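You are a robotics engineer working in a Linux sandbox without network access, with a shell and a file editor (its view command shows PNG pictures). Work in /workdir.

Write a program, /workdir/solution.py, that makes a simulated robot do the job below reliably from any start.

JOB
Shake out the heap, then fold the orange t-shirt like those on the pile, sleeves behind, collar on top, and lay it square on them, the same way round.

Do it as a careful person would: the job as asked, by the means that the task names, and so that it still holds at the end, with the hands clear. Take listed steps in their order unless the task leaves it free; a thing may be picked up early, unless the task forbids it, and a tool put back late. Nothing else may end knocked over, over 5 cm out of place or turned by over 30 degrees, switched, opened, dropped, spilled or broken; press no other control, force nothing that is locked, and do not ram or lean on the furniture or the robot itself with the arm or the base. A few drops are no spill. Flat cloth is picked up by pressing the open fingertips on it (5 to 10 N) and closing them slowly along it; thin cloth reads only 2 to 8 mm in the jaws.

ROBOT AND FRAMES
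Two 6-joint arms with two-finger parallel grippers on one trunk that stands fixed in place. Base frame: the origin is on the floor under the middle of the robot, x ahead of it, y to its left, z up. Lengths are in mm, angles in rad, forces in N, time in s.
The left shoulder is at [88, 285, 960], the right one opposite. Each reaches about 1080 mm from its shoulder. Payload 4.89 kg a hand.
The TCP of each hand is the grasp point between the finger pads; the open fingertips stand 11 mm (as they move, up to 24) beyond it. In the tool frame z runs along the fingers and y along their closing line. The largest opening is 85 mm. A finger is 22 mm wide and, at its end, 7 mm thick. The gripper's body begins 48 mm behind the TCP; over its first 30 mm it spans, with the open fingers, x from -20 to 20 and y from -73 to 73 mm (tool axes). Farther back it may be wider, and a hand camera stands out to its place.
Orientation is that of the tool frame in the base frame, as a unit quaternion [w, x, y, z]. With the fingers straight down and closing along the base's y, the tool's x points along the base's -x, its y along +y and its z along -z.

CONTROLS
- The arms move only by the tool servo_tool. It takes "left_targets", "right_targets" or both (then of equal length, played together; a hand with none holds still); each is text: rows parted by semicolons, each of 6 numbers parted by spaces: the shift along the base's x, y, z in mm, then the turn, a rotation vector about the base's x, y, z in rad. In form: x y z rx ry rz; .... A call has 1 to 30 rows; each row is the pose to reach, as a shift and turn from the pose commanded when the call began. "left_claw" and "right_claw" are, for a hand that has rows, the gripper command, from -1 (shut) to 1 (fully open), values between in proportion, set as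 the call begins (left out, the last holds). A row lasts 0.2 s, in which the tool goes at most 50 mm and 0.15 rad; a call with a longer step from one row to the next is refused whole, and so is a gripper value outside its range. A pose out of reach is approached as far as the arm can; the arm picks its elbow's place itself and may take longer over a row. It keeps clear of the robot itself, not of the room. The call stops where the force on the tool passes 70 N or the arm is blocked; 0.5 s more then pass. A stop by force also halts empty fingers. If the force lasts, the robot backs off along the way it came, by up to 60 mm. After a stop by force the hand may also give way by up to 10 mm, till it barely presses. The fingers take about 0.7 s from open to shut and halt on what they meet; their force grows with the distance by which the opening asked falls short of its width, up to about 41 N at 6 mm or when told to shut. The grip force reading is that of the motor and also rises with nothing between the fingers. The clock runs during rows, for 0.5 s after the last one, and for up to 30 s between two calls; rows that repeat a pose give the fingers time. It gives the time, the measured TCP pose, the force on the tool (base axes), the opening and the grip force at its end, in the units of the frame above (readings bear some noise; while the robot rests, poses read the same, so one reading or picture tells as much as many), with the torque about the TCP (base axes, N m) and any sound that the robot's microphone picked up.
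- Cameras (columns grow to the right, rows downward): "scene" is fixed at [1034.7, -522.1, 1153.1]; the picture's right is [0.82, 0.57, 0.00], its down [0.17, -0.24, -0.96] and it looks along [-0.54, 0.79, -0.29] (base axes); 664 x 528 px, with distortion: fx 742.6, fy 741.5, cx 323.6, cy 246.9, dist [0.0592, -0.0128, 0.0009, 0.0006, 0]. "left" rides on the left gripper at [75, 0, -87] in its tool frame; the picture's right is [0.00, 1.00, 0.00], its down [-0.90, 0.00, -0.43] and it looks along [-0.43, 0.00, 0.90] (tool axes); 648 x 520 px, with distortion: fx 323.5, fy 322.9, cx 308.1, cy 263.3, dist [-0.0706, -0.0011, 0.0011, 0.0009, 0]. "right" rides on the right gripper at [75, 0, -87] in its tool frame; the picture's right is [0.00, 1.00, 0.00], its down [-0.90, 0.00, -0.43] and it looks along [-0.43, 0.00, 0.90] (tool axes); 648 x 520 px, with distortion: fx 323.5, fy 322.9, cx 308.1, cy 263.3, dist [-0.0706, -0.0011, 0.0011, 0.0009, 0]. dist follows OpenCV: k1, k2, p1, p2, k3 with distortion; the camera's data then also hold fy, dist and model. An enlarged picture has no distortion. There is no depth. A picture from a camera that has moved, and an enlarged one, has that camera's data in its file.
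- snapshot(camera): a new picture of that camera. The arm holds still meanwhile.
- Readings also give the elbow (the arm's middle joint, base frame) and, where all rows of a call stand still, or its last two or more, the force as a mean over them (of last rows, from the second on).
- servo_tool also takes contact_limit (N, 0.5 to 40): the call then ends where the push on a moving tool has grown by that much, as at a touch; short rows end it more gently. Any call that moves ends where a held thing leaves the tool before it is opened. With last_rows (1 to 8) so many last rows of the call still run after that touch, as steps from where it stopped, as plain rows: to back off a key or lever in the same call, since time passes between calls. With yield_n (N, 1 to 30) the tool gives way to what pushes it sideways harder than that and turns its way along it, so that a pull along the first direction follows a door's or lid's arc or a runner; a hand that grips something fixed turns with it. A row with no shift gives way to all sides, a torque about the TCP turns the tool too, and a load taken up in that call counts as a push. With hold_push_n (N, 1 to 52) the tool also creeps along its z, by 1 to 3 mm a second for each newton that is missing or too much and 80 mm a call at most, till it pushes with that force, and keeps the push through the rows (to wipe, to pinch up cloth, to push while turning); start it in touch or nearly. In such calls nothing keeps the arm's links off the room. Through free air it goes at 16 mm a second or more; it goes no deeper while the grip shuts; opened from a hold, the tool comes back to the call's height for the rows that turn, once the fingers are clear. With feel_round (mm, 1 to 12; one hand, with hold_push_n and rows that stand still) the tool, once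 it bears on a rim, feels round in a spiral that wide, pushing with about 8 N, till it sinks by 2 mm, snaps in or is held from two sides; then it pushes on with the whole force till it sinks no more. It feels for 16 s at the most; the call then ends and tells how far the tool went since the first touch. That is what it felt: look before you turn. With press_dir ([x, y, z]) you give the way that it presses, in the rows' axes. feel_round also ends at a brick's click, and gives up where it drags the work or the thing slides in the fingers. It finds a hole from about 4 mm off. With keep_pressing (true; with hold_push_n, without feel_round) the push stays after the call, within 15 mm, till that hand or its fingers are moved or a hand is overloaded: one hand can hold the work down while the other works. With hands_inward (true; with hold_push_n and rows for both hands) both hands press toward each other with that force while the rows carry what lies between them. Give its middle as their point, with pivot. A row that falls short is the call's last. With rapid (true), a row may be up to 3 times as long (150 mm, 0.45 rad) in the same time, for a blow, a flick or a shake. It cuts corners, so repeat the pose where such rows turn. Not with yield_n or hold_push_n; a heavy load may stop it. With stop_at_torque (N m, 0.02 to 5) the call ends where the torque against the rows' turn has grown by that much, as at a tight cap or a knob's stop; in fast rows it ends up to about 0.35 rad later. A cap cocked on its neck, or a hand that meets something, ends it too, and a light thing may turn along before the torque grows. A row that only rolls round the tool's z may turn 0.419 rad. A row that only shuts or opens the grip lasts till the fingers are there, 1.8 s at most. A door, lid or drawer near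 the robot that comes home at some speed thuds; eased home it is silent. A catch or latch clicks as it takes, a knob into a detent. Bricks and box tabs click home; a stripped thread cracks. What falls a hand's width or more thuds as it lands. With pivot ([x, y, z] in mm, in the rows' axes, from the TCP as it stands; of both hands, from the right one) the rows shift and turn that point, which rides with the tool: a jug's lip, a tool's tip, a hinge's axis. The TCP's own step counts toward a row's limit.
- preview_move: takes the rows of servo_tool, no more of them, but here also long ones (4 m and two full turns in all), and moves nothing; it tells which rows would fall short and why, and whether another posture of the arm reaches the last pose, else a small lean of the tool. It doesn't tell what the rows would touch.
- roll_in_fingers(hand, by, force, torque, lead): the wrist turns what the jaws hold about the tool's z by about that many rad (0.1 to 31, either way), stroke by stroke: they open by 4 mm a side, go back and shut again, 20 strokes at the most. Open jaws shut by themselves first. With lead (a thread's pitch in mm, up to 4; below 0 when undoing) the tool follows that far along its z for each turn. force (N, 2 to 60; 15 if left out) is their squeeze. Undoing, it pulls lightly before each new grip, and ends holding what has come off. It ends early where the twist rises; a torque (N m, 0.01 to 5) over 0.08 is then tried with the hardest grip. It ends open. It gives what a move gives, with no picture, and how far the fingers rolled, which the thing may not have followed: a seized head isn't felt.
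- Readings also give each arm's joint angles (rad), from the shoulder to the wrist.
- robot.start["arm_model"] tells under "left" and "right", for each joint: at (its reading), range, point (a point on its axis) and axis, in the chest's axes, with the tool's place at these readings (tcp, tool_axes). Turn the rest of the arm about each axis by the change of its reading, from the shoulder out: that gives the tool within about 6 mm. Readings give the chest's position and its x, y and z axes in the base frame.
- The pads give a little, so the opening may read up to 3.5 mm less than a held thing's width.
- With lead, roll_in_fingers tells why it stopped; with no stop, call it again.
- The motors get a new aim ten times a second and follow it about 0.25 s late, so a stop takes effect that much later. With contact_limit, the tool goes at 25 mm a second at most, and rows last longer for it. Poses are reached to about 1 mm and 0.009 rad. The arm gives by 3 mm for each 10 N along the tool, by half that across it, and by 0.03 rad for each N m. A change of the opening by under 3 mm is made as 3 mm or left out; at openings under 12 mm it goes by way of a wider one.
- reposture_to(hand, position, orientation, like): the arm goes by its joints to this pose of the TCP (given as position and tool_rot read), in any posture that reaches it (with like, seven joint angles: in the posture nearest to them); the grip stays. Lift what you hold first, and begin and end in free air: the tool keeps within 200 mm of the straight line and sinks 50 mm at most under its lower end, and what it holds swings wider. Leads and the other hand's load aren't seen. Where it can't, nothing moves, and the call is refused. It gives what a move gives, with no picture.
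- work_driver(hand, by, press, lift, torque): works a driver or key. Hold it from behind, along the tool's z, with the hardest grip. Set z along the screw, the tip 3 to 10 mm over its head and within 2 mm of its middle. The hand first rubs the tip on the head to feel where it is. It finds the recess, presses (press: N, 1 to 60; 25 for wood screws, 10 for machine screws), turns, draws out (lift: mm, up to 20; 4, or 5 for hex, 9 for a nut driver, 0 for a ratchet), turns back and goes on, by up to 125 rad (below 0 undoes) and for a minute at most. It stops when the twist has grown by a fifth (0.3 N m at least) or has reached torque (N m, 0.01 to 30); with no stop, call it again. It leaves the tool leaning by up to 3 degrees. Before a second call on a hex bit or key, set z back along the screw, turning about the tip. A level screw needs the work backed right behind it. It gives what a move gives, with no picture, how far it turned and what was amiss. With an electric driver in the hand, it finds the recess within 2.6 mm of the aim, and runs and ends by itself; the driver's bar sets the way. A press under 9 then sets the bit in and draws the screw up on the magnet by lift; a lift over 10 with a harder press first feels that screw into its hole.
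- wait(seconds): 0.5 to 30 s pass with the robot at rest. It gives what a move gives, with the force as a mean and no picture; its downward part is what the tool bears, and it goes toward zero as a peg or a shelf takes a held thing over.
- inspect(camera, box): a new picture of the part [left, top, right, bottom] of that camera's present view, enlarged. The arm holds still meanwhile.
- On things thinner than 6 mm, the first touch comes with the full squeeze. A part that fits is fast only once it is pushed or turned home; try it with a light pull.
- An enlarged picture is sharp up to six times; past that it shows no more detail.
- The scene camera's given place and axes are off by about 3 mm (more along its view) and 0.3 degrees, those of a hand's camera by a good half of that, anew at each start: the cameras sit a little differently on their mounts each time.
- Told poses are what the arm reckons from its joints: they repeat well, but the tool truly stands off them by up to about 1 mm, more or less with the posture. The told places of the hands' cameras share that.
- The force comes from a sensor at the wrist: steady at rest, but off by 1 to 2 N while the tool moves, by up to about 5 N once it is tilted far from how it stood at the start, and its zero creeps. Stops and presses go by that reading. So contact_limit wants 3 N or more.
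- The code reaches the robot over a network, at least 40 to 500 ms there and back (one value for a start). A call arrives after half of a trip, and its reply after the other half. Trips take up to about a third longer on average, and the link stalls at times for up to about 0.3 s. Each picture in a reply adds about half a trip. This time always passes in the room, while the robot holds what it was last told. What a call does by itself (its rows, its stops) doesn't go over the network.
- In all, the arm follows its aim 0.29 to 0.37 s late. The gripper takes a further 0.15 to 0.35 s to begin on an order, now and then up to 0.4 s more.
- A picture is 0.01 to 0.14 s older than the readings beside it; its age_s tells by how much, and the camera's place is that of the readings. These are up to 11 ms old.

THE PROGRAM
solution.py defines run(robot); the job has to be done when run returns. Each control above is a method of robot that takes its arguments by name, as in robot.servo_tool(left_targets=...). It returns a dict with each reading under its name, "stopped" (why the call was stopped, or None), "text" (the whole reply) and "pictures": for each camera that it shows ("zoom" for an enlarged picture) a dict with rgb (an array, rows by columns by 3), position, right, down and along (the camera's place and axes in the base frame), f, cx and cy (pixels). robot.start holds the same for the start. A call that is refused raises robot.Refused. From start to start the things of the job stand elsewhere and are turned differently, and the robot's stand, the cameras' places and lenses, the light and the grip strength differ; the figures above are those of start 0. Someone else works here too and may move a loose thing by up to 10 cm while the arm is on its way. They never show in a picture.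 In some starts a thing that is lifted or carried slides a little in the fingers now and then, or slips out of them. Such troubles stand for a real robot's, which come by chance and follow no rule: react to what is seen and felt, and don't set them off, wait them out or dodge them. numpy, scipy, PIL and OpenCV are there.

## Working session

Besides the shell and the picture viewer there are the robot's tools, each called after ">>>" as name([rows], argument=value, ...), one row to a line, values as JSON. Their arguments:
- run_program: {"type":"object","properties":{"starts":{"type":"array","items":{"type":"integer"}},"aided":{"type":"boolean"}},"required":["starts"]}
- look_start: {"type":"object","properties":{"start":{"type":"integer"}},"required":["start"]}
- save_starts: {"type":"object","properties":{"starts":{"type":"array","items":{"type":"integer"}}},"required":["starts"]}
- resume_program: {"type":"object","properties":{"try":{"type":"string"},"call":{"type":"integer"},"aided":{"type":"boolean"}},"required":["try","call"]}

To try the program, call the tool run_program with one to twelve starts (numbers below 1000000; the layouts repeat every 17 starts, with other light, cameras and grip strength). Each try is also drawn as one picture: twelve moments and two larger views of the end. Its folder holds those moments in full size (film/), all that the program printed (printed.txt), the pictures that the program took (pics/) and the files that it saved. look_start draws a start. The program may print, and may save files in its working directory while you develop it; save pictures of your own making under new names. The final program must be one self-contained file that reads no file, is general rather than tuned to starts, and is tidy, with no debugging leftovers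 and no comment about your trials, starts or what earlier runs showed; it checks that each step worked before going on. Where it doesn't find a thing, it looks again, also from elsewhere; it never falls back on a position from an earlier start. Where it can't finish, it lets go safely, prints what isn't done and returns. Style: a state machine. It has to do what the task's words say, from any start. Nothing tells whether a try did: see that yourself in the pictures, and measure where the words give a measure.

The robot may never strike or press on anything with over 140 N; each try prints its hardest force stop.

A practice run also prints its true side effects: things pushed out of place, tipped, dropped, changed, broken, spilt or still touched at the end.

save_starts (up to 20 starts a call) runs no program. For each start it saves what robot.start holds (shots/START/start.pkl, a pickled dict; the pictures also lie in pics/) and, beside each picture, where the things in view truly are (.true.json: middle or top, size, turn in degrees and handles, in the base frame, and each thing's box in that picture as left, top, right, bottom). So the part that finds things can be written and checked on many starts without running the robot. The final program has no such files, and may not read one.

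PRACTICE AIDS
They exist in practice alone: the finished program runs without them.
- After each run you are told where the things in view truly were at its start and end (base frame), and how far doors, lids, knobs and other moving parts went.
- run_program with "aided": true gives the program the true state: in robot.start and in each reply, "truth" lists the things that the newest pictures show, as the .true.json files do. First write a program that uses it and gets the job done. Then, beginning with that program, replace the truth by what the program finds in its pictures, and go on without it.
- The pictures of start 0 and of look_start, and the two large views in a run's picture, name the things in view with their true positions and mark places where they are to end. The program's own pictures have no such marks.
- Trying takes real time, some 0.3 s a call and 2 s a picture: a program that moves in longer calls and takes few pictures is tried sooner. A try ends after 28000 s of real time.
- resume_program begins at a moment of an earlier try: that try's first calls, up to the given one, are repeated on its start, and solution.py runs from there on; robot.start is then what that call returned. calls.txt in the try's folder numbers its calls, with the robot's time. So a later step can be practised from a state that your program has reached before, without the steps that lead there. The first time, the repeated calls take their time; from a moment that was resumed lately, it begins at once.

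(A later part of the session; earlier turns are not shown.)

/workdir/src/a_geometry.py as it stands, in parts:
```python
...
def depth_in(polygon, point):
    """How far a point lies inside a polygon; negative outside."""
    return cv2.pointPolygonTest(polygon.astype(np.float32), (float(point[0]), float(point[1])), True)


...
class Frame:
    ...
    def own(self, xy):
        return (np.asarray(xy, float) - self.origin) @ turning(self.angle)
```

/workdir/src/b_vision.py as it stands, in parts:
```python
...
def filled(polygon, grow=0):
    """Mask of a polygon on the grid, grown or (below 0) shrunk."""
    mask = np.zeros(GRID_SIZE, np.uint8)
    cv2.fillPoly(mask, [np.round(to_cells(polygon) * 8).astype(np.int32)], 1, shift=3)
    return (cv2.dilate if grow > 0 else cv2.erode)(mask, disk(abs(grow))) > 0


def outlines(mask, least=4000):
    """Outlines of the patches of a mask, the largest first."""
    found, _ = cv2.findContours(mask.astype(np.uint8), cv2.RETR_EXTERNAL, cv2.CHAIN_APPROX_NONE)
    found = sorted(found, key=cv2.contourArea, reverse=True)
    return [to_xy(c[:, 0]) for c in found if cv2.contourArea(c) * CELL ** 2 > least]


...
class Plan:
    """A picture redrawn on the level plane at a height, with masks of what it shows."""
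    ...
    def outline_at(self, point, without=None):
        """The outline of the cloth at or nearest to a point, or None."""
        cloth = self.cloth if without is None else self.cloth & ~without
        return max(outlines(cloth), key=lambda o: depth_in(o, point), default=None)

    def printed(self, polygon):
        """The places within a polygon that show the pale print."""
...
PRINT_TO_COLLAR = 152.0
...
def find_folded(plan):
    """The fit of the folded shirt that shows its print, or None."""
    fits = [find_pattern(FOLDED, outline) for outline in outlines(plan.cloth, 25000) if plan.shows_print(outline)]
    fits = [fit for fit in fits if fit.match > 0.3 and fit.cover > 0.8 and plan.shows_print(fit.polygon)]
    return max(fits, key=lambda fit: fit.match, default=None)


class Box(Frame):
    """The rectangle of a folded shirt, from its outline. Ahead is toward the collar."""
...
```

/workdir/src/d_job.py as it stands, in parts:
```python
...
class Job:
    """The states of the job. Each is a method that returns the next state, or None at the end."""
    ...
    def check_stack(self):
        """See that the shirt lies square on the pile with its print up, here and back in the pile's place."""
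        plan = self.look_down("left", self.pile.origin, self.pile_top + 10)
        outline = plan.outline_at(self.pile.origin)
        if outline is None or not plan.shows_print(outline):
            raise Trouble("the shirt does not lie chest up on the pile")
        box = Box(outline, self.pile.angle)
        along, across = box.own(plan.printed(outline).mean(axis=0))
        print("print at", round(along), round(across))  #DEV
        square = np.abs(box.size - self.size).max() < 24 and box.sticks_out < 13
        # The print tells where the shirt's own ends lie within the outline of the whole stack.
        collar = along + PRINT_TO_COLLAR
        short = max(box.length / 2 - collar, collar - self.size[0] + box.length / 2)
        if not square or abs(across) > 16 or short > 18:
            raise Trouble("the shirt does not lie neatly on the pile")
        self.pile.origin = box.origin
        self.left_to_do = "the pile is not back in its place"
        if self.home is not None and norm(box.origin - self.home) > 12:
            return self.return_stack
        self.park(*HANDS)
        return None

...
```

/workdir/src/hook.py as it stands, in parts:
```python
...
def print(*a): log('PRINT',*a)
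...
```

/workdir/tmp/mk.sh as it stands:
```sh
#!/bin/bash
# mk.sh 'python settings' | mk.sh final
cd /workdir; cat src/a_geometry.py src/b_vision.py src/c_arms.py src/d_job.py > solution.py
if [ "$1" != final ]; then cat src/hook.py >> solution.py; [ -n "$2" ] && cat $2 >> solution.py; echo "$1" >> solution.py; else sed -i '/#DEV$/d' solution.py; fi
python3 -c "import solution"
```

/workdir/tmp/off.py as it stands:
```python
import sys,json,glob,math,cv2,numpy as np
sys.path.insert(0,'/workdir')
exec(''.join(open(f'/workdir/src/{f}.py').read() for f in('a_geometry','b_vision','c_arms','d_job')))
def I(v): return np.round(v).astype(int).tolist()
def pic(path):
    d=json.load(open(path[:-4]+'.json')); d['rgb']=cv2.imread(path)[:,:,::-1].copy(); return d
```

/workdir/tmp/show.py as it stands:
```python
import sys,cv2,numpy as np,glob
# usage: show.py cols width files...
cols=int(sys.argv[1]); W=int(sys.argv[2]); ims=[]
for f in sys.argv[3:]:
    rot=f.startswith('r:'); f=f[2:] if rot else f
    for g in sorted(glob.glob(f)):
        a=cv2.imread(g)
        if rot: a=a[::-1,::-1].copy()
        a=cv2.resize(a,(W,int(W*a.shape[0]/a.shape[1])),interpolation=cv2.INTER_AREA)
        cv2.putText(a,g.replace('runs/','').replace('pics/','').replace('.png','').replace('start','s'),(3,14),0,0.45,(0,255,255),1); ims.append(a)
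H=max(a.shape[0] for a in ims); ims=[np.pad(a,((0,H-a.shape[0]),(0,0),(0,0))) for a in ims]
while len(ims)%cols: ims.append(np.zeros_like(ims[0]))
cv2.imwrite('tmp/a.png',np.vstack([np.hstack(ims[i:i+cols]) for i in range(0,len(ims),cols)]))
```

View /workdir/tmp/final063.png

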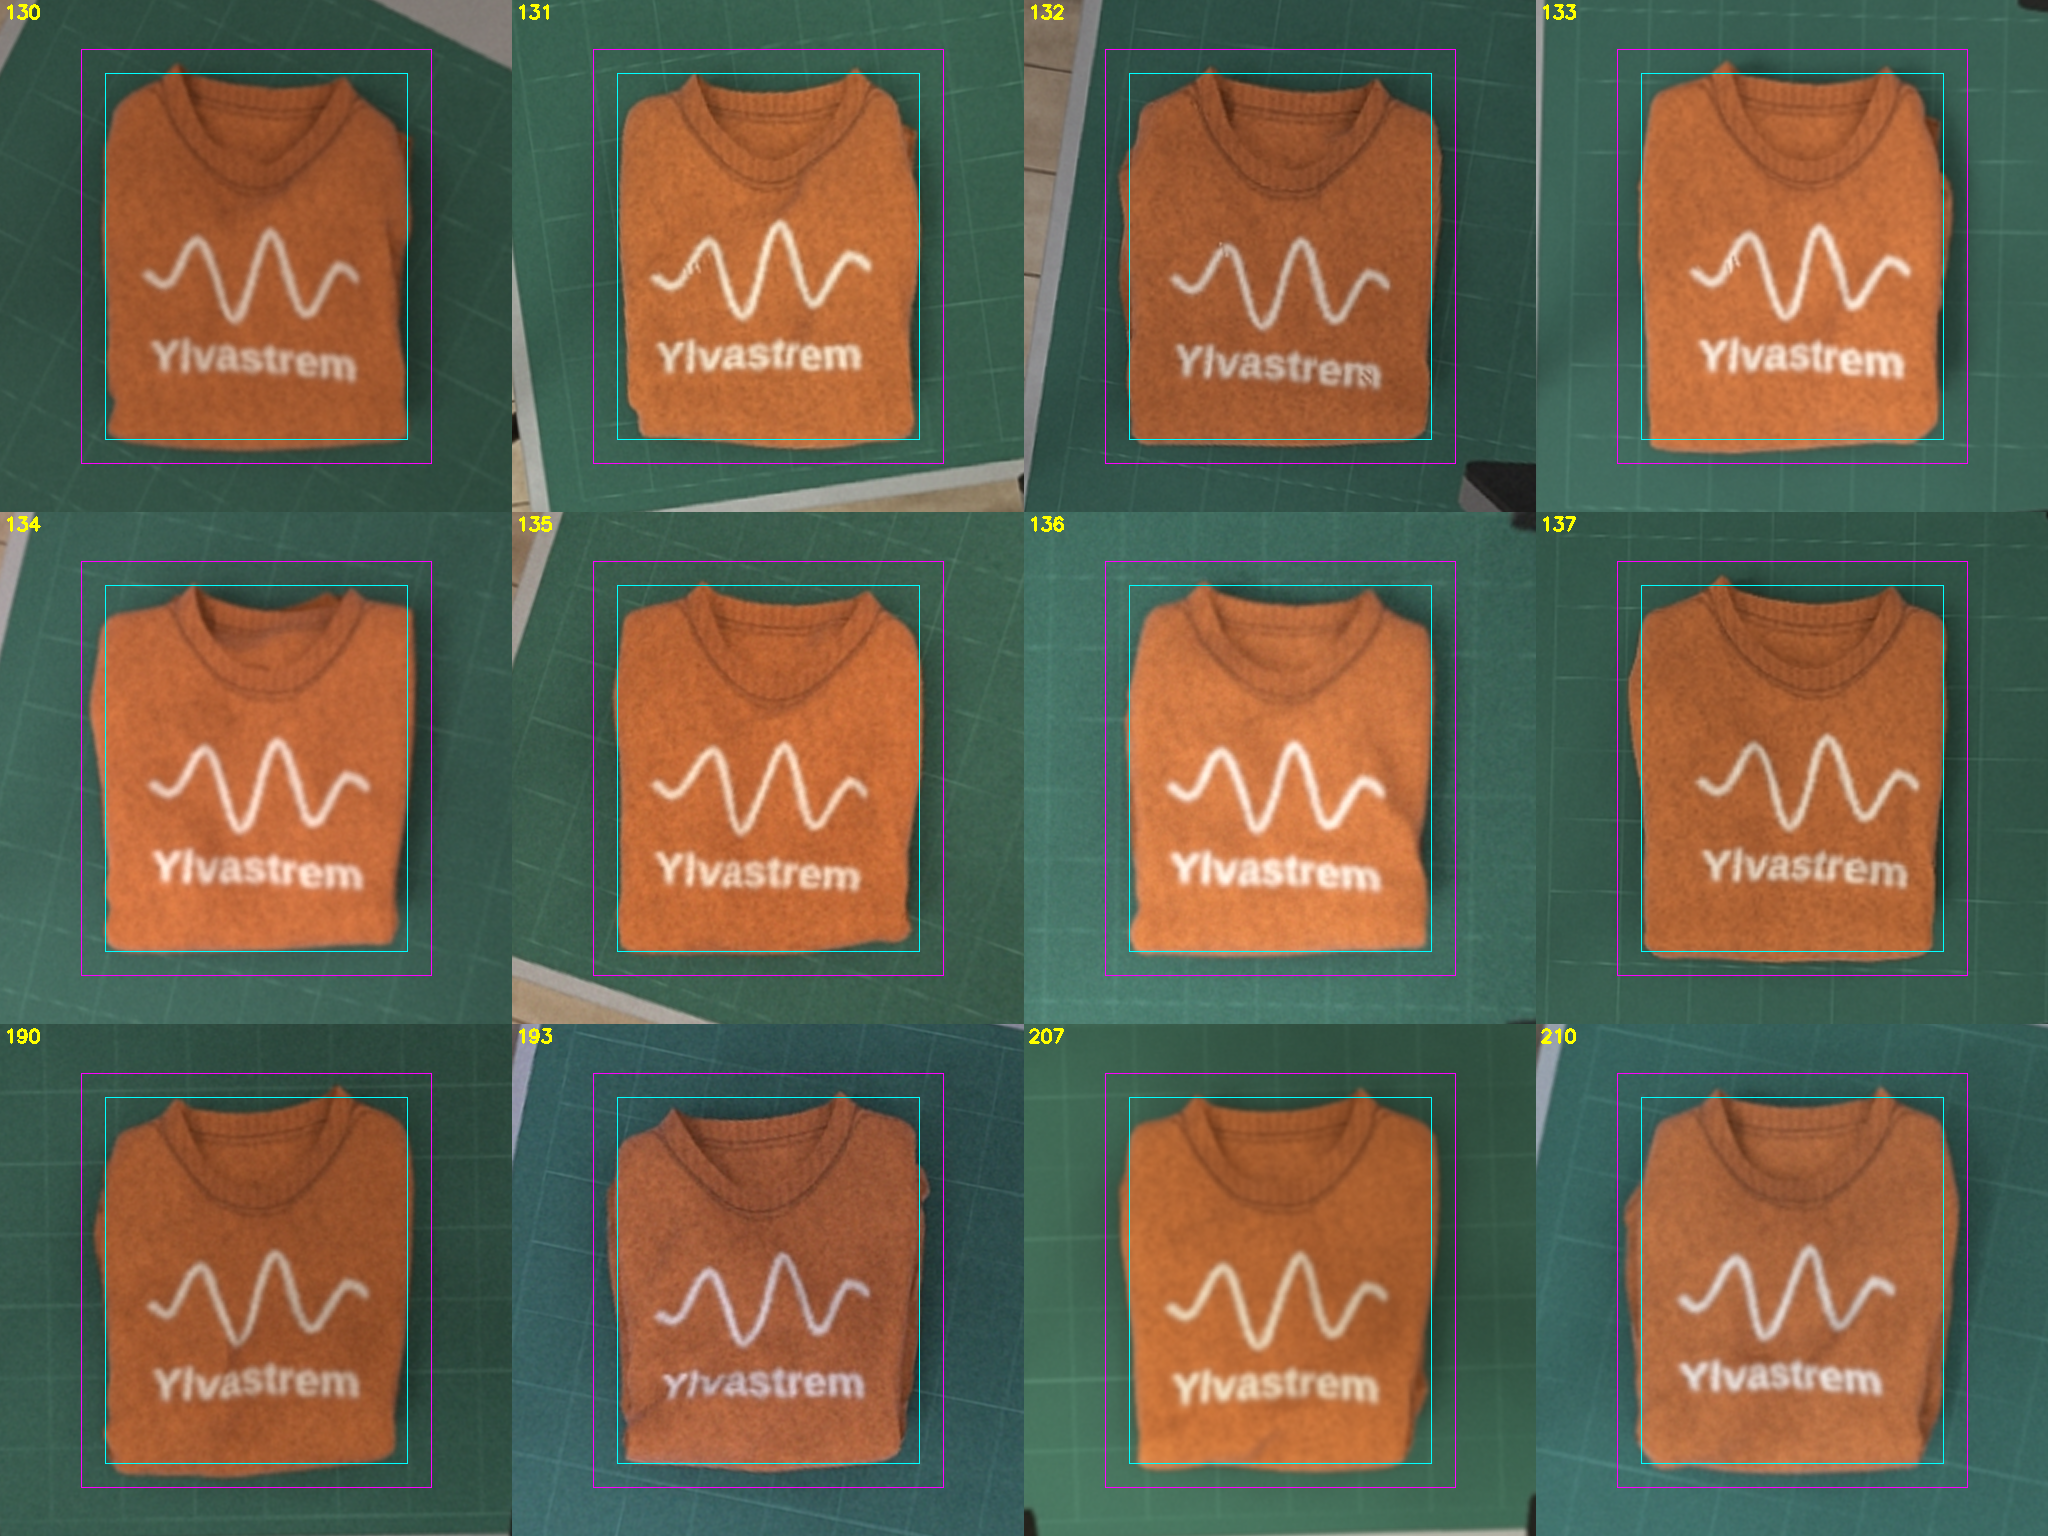

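View /workdir/runs/063_start137/film.png

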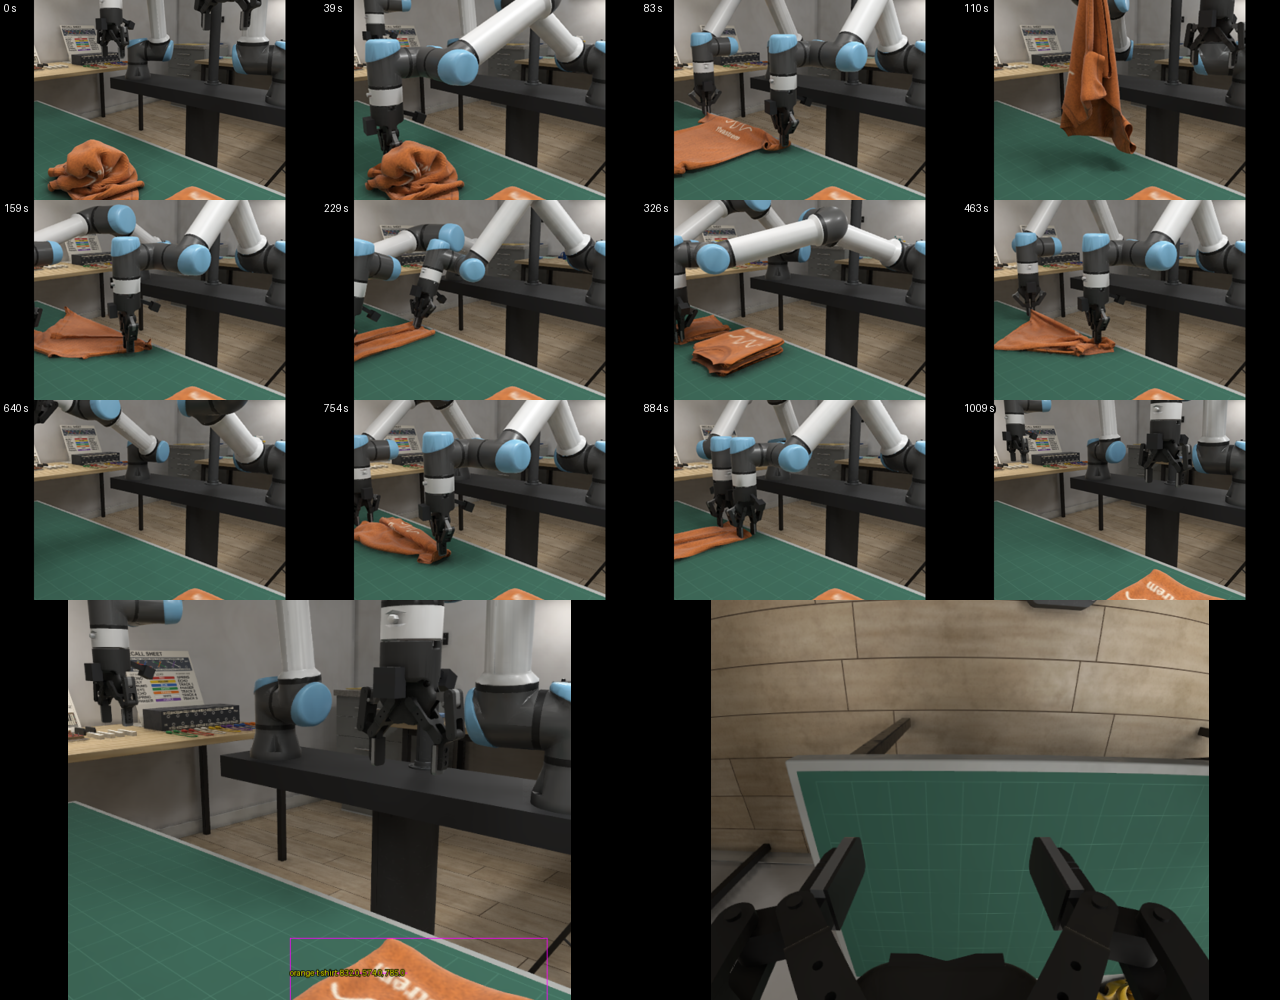

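```bash
cd /workdir; python3 - <<'EOF'
exec(open('/workdir/tmp/off.py').read())
D='runs/063_start137/pics/'
plan=Plan(pic(D+'153_left.png'),760); fit=find_folded(plan)
o=outlines(plan.cloth&filled(fit.polygon,40))[0]; pile=Box(o,fit.angle)
pl=Plan(pic(D+'168_left.png'),782); o2=pl.outline_at(pile.origin); b=Box(o2,pile.angle)
print(I(pile.size),I(b.size),b.sticks_out,b.own(pl.printed(o2).mean(0)),PRINT_TO_COLLAR)
EOF
ls runs/063_start132/pics/*.png | xargs -n1 basename | tr '\n' ' '; python3 tmp/show.py 4 480 runs/063_start137/pics/{108,118}_zoom.png runs/063_start137/pics/155_right.png runs/063_start137/pics/168_left.png $(ls runs/063_start132/pics/*zoom.png | head -8)
```

```text
[222, 178] [229, 179] 5.540078366777593 [-27.0512951   -8.15865038] 152.0
000_left.png 000_right.png 000_scene.png 002_left.png 003_right.png 006_left.png 011_left.png 017_left.png 031_zoom.png 047_zoom.png 061_zoom.png 070_zoom.png 086_zoom.png 102_zoom.png 117_zoom.png 119_zoom.png 129_zoom.png 140_zoom.png 147_left.png 148_right.png 154_right.png 163_right.png 165_left.png 174_left.png 177_right.png 189_left.png 197_left.png 
```

View /workdir/tmp/a.png

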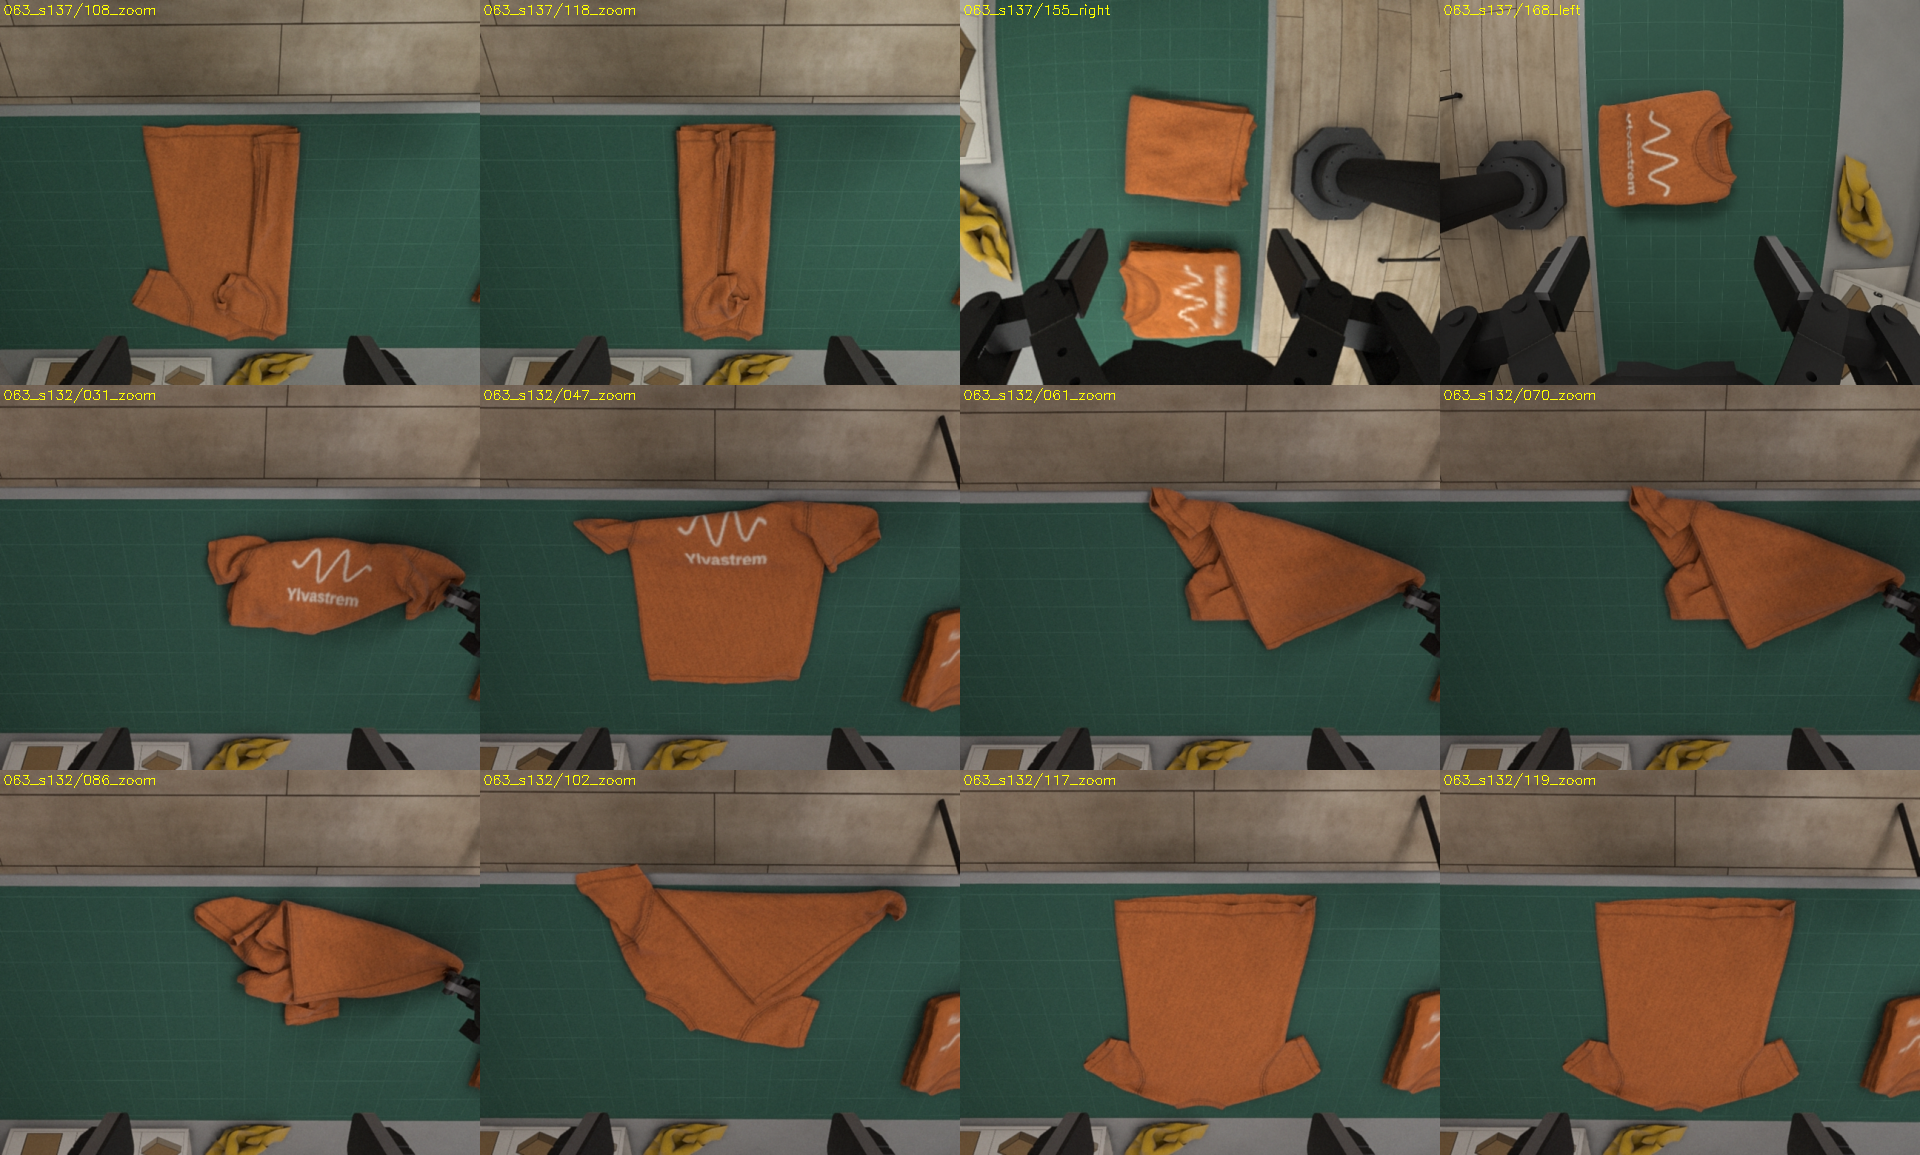

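View /workdir/runs/063_start132/film.png

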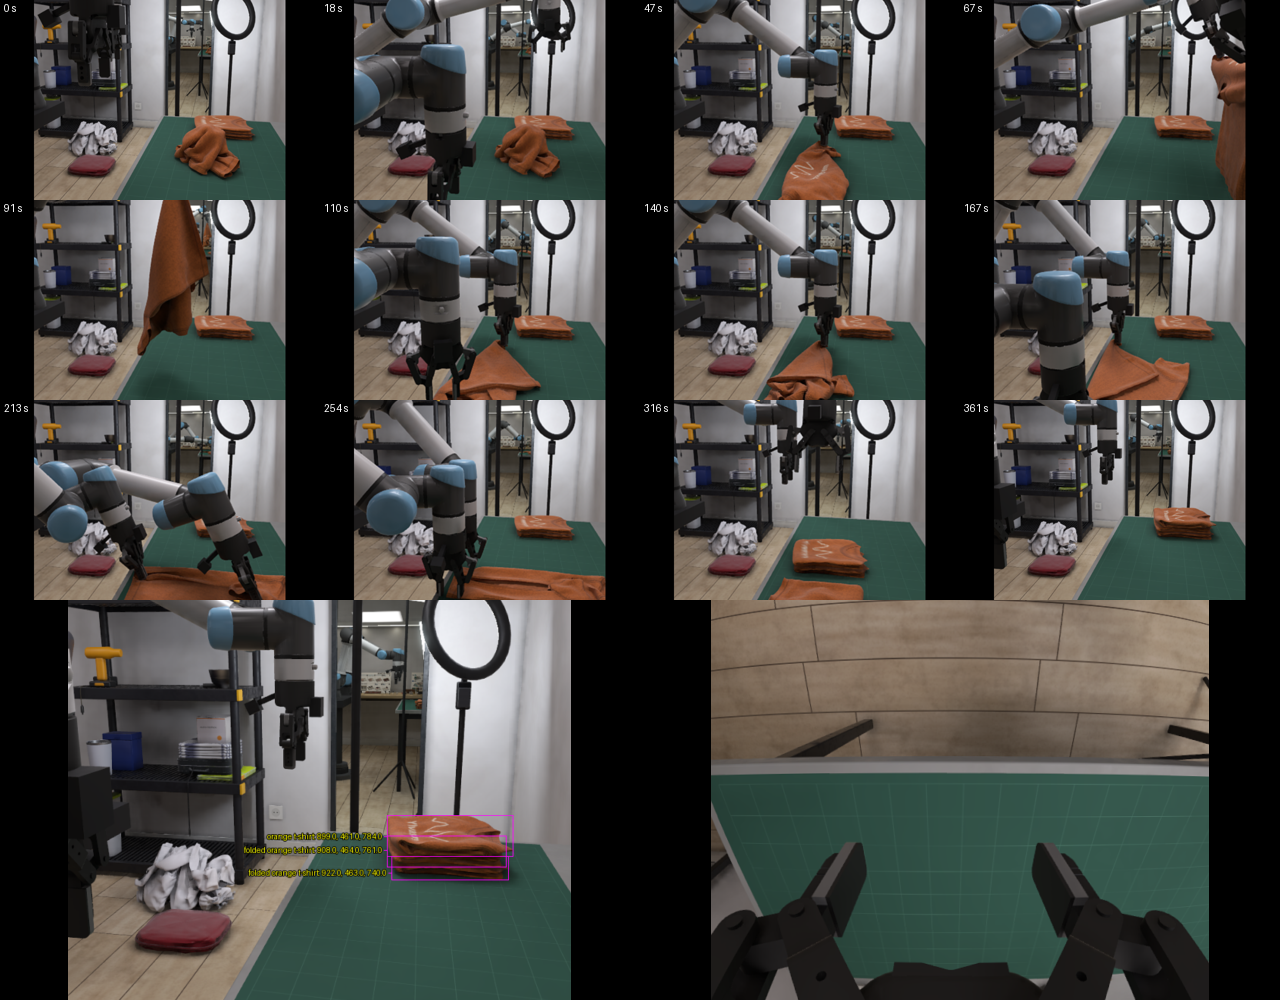

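```bash
cd /workdir; grep -n "PRINT_TO_COLLAR" src/*.py; cat > tmp/pr.py <<'EOF'
exec(open('/workdir/tmp/off.py').read())
rows=[]
def one(name,pile_f,f):
    plan=Plan(pic(pile_f),759); fit=find_folded(plan)
    o=outlines(plan.cloth&filled(fit.polygon,40))[0]; pile=Box(o,fit.angle)
    if pile.own(plan.printed(fit.polygon).mean(0))[0]>0: pile=Box(o,fit.angle+np.pi)
    p=pic(f); pl=Plan(p,781); o2=max(outlines(pl.cloth),key=lambda o:depth_in(o,p['position'][:2])); b=Box(o2,pile.angle)
    own=b.own(pl.printed(o2)); m=own.mean(0); q=np.percentile(own[:,0],95); mid=np.percentile(own[:,1],[2,98]).mean()
    sh=lambda c:max(b.length/2-c,c-pile.length+b.length/2)
    rows.append((b.length/2-m[0],b.length/2-q,m[1],mid))
    print(name,I(b.size),'to front: mean %.0f q95 %.0f max %.0f'%(*rows[-1][:2],b.length/2-own[:,0].max()),'across %.0f %.0f'%(m[1],mid),'short old %.0f new %.0f'%(sh(m[0]+152),sh(q+110)))
for d in sorted(sum((glob.glob(f'/workdir/runs/{r}_*') for r in('053','057','059','063')),[])):
    fs=sorted(glob.glob(d+'/pics/*.png'))[-4:]
    if d.endswith('125'): continue
    for k in(2,3): one(d[14:]+' %d'%k,fs[0],fs[k])
D='runs/063_start137/pics/'; one('137 first',D+'153_left.png',D+'168_left.png')
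r=np.array(rows); print(r.mean(0),r.std(0))
EOF
python3 tmp/pr.py
```

```text
src/b_vision.py:126:PRINT_TO_COLLAR = 152.0
src/d_job.py:641:        collar = along + PRINT_TO_COLLAR
053_start100 2 [220, 193] to front: mean 157 q95 111 max 103 across -3 -3 short old 5 new 1
053_start100 3 [221, 191] to front: mean 158 q95 110 max 102 across -2 -2 short old 6 new 1
053_start101 2 [231, 199] to front: mean 149 q95 104 max 95 across 9 10 short old 12 new 16
053_start101 3 [232, 195] to front: mean 150 q95 105 max 95 across 9 11 short old 13 new 16
053_start102 2 [224, 196] to front: mean 152 q95 108 max 101 across -2 -3 short old 1 new 3
053_start102 3 [226, 193] to front: mean 155 q95 109 max 101 across -0 -1 short old 3 new 5
053_start103 2 [228, 200] to front: mean 166 q95 121 max 111 across -2 -1 short old 14 new 11
053_start103 3 [226, 198] to front: mean 163 q95 116 max 106 across -1 -0 short old 11 new 6
053_start104 2 [222, 196] to front: mean 152 q95 112 max 102 across 10 9 short old -0 new 2
053_start104 3 [223, 197] to front: mean 153 q95 110 max 99 across 13 12 short old 1 new 1
053_start105 2 [234, 196] to front: mean 158 q95 115 max 103 across -14 -11 short old 8 new 9
053_start105 3 [236, 194] to front: mean 161 q95 118 max 106 across -15 -14 short old 9 new 8
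053_start106 2 [219, 184] to front: mean 154 q95 108 max 101 across -5 -4 short old 2 new 2
053_start106 3 [221, 182] to front: mean 152 q95 107 max 98 across -3 -2 short old 2 new 5
053_start107 2 [220, 191] to front: mean 156 q95 111 max 104 across 3 4 short old 4 new 1
053_start107 3 [220, 188] to front: mean 155 q95 108 max 99 across 5 6 short old 3 new 2
053_start108 2 [227, 199] to front: mean 148 q95 100 max 90 across -7 -7 short old 12 new 18
053_start108 3 [228, 197] to front: mean 145 q95 97 max 88 across -9 -9 short old 15 new 21
053_start109 2 [221, 194] to front: mean 155 q95 109 max 100 across -10 -11 short old 3 new 4
053_start109 3 [222, 191] to front: mean 158 q95 113 max 104 across -9 -10 short old 6 new 3
053_start110 2 [227, 195] to front: mean 156 q95 111 max 102 across -3 -2 short old 4 new 5
053_start110 3 [230, 191] to front: mean 158 q95 112 max 102 across -2 -3 short old 6 new 8
053_start111 2 [221, 187] to front: mean 152 q95 108 max 98 across 7 7 short old 1 new 2
053_start111 3 [222, 184] to front: mean 153 q95 107 max 97 across 7 7 short old 1 new 4
057_start112 2 [229, 185] to front: mean 150 q95 106 max 98 across 1 1 short old 12 new 14
057_start112 3 [228, 180] to front: mean 151 q95 106 max 99 across 4 4 short old 9 new 13
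057_start113 2 [224, 186] to front: mean 153 q95 108 max 99 across 5 5 short old 4 new 7
057_start113 3 [228, 184] to front: mean 155 q95 108 max 98 across 5 5 short old 6 new 11
057_start114 2 [234, 193] to front: mean 158 q95 111 max 101 across 4 4 short old 6 new 12
057_start114 3 [236, 192] to front: mean 159 q95 112 max 103 across 7 6 short old 8 new 12
057_start115 2 [220, 190] to front: mean 151 q95 106 max 97 across -1 -2 short old -0 new 3
057_start115 3 [221, 189] to front: mean 153 q95 105 max 96 across -1 -0 short old 1 new 5
057_start116 2 [226, 180] to front: mean 149 q95 104 max 95 across 6 6 short old 12 new 15
057_start116 3 [227, 183] to front: mean 150 q95 104 max 93 across 10 9 short old 12 new 16
057_start117 2 [226, 189] to front: mean 153 q95 110 max 101 across 2 1 short old 4 new 5
057_start117 3 [228, 187] to front: mean 157 q95 111 max 100 across 1 1 short old 5 new 7
057_start122 2 [228, 192] to front: mean 152 q95 105 max 95 across 5 6 short old 6 new 12
057_start122 3 [229, 195] to front: mean 153 q95 107 max 97 across 2 2 short old 6 new 10
057_start139 2 [235, 194] to front: mean 160 q95 117 max 105 across 3 2 short old 8 new 9
057_start139 3 [234, 192] to front: mean 160 q95 118 max 108 across 1 1 short old 8 new 8
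057_start142 2 [228, 182] to front: mean 160 q95 117 max 106 across -2 -2 short old 8 new 7
057_start142 3 [227, 182] to front: mean 158 q95 115 max 105 across -4 -4 short old 6 new 6
057_start156 2 [230, 193] to front: mean 151 q95 105 max 96 across -9 -9 short old 12 new 17
057_start156 3 [231, 192] to front: mean 153 q95 107 max 97 across -12 -12 short old 12 new 16
057_start159 2 [236, 188] to front: mean 155 q95 108 max 97 across -6 -5 short old 13 new 18
057_start159 3 [234, 186] to front: mean 150 q95 103 max 93 across -7 -6 short old 16 new 21
059_start118 2 [232, 187] to front: mean 155 q95 108 max 100 across 5 5 short old 8 new 13
059_start118 3 [233, 188] to front: mean 155 q95 108 max 98 across 9 8 short old 9 new 14
059_start119 2 [239, 193] to front: mean 157 q95 110 max 102 across -1 -1 short old 12 new 16
059_start119 3 [242, 189] to front: mean 158 q95 110 max 102 across 1 0 short old 14 new 20
059_start120 2 [237, 189] to front: mean 158 q95 112 max 105 across 4 2 short old 9 new 13
059_start120 3 [240, 187] to front: mean 161 q95 112 max 104 across 6 5 short old 9 new 15
059_start121 2 [227, 189] to front: mean 143 q95 105 max 97 across 0 1 short old 16 new 11
059_start121 3 [231, 188] to front: mean 151 q95 106 max 98 across 2 2 short old 11 new 14
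059_start123 2 [226, 194] to front: mean 149 q95 111 max 104 across 13 6 short old 8 new 4
059_start123 3 [228, 191] to front: mean 154 q95 108 max 100 across 7 6 short old 4 new 8
059_start124 2 [231, 192] to front: mean 156 q95 111 max 102 across -0 -0 short old 5 new 8
059_start124 3 [233, 191] to front: mean 156 q95 110 max 100 across 2 1 short old 7 new 12
059_start126 2 [234, 194] to front: mean 156 q95 111 max 100 across -9 -9 short old 10 new 13
059_start126 3 [236, 192] to front: mean 157 q95 112 max 102 across -7 -7 short old 10 new 13
059_start127 2 [222, 184] to front: mean 140 q95 108 max 100 across -5 -1 short old 16 new 6
059_start127 3 [226, 183] to front: mean 153 q95 110 max 101 across -2 -0 short old 8 new 8
059_start128 2 [227, 194] to front: mean 155 q95 107 max 99 across -4 -5 short old 4 new 9
059_start128 3 [230, 193] to front: mean 158 q95 110 max 100 across -3 -3 short old 6 new 8
059_start129 2 [231, 180] to front: mean 156 q95 110 max 98 across -15 -14 short old 6 new 10
059_start129 3 [231, 180] to front: mean 156 q95 111 max 99 across -13 -12 short old 7 new 10
059_start173 2 [228, 184] to front: mean 157 q95 111 max 101 across -3 -4 short old 6 new 9
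059_start173 3 [226, 189] to front: mean 155 q95 110 max 101 across -8 -8 short old 5 new 8
059_start176 2 [233, 183] to front: mean 154 q95 109 max 101 across 9 8 short old 10 new 13
059_start176 3 [237, 181] to front: mean 154 q95 108 max 99 across 5 6 short old 14 new 17
063_start130 2 [237, 186] to front: mean 158 q95 111 max 103 across 1 2 short old 11 new 16
063_start130 3 [237, 186] to front: mean 157 q95 111 max 101 across 2 2 short old 12 new 16
063_start131 2 [228, 181] to front: mean 148 q95 101 max 90 across 3 4 short old 12 new 18
063_start131 3 [231, 180] to front: mean 151 q95 105 max 93 across 4 5 short old 13 new 17
063_start132 2 [230, 193] to front: mean 158 q95 112 max 104 across -0 0 short old 6 new 8
063_start132 3 [233, 191] to front: mean 160 q95 113 max 105 across -0 -0 short old 8 new 9
063_start133 2 [240, 185] to front: mean 159 q95 111 max 104 across -6 -6 short old 11 new 17
063_start133 3 [239, 183] to front: mean 157 q95 110 max 100 across -6 -6 short old 13 new 18
063_start134 2 [224, 195] to front: mean 151 q95 105 max 95 across -2 -2 short old 3 new 8
063_start134 3 [225, 192] to front: mean 150 q95 103 max 95 across -2 -2 short old 5 new 10
063_start135 2 [228, 187] to front: mean 153 q95 106 max 98 across 6 5 short old 7 new 12
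063_start135 3 [229, 184] to front: mean 154 q95 107 max 99 across 6 6 short old 8 new 12
063_start136 2 [227, 184] to front: mean 154 q95 108 max 98 across 2 2 short old 4 new 8
063_start136 3 [230, 184] to front: mean 154 q95 107 max 99 across 2 2 short old 7 new 12
063_start137 2 [234, 188] to front: mean 153 q95 106 max 97 across -10 -9 short old 10 new 15
063_start137 3 [237, 187] to front: mean 153 q95 106 max 98 across -10 -10 short old 12 new 17
063_start190 2 [241, 188] to front: mean 159 q95 113 max 102 across 1 1 short old 11 new 16
063_start190 3 [241, 188] to front: mean 159 q95 113 max 102 across -1 -0 short old 12 new 15
063_start193 2 [230, 189] to front: mean 155 q95 112 max 100 across 4 4 short old 7 new 9
063_start193 3 [231, 187] to front: mean 155 q95 110 max 99 across 1 3 short old 9 new 12
063_start207 2 [234, 188] to front: mean 159 q95 113 max 103 across 2 2 short old 7 new 11
063_start207 3 [235, 188] to front: mean 158 q95 112 max 103 across 2 2 short old 9 new 13
063_start210 2 [235, 195] to front: mean 151 q95 108 max 98 across 6 7 short old 14 new 15
063_start210 3 [237, 195] to front: mean 154 q95 108 max 98 across 5 5 short old 15 new 18
137 first [229, 179] to front: mean 142 q95 106 max 98 across -8 -2 short old 17 new 10
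[ 1.54394732e+02  1.09142676e+02 -1.75529984e-01 -3.41869590e-02] [4.23505179 3.9002933  6.25606043 5.87298071]
```

```bash
cd /workdir; sed -n 120,128p src/b_vision.py; python3 - <<'EOF'
p='/workdir/src/d_job.py'; s=open(p).read()
def rep(a,b):
    global s
    assert s.count(a)==1,a; s=s.replace(a,b)
rep('''        along, across = box.own(plan.printed(outline).mean(axis=0))
''','''        printed = box.own(plan.printed(outline))
        along, across = np.percentile(printed[:, 0], 95), np.percentile(printed[:, 1], (2, 98)).mean()
''')
rep("# The print tells where","# The print's upper edge tells where")
rep('abs(across) > 16 or short > 18','abs(across) > 17 or short > 20')
open(p,'w').write(s)
p='/workdir/src/b_vision.py'; s=open(p).read()
rep('PRINT_TO_COLLAR = 152.0','PRINT_TO_COLLAR = 106.0')
open(p,'w').write(s)
EOF
tmp/mk.sh final; diff keep/final_063.py solution.py; awk 'length>120' solution.py | wc -l
cat > tmp/chk.py <<'EOF'
import glob,json,types,cv2,numpy as np,sys
sys.path.insert(0,'/workdir'); import solution as S
def pic(path):
    d=json.load(open(path[:-4]+'.json')); d['rgb']=cv2.imread(path)[:,:,::-1].copy(); return d
def check(pile_f,f):
    plan=S.Plan(pic(pile_f),759); fit=S.find_folded(plan); o=S.outlines(plan.cloth&S.filled(fit.polygon,40))[0]; pile=S.Box(o,fit.angle)
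    if pile.own(plan.printed(fit.polygon).mean(0))[0]>0: pile=S.Box(o,fit.angle+np.pi)
    j=S.Job(types.SimpleNamespace(start={})); j.pile=pile; j.size=pile.size; p=pic(f); pile.origin=np.array(p['position'][:2])
    j.look_down=lambda *a:S.Plan(p,781); j.park=lambda *a:None
    try: j.check_stack(); return 'ok'
    except S.Trouble as t: return str(t)
from collections import Counter
c=Counter()
for d in sorted(sum((glob.glob(f'/workdir/runs/{r}_*') for r in('057','059','063')),[])):
    fs=sorted(glob.glob(d+'/pics/*.png'))[-4:]
    if not d.endswith('125'):
        for k in(2,3): c[check(fs[0],fs[k])]+=1
D='runs/063_start137/pics/'; print(c,check(D+'153_left.png',D+'168_left.png'))
EOF
python3 tmp/chk.py
```

```text
# ---------------------------------------------------------------- the shirt's shape

# Half the cut of the shirt, from the neck to the hem. Ahead is toward the collar.
CUT = np.array([(-15, 0), (-14, 25), (-8, 40), (0, 48), (-12, 58), (-47, 128),
                (-110, 240), (-196, 195), (-187, 156), (-437, 157)], float)
SHOULDER_LINE, SLEEVE_TIP, HEM_CORNER = CUT[4:7], CUT[6], CUT[9]
PRINT_TO_COLLAR = 152.0
SHIRT_LENGTH = -HEM_CORNER[0]

250c250
< PRINT_TO_COLLAR = 152.0
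---
> PRINT_TO_COLLAR = 106.0
1256c1256,1257
<         along, across = box.own(plan.printed(outline).mean(axis=0))
---
>         printed = box.own(plan.printed(outline))
>         along, across = np.percentile(printed[:, 0], 95), np.percentile(printed[:, 1], (2, 98)).mean()
1258c1259
<         # The print tells where the shirt's own ends lie within the outline of the whole stack.
---
>         # The print's upper edge tells where the shirt's own ends lie within the outline of the whole stack.
1261c1262
<         if not square or abs(across) > 16 or short > 18:
---
>         if not square or abs(across) > 17 or short > 20:
0
Counter({'ok': 70}) ok
```

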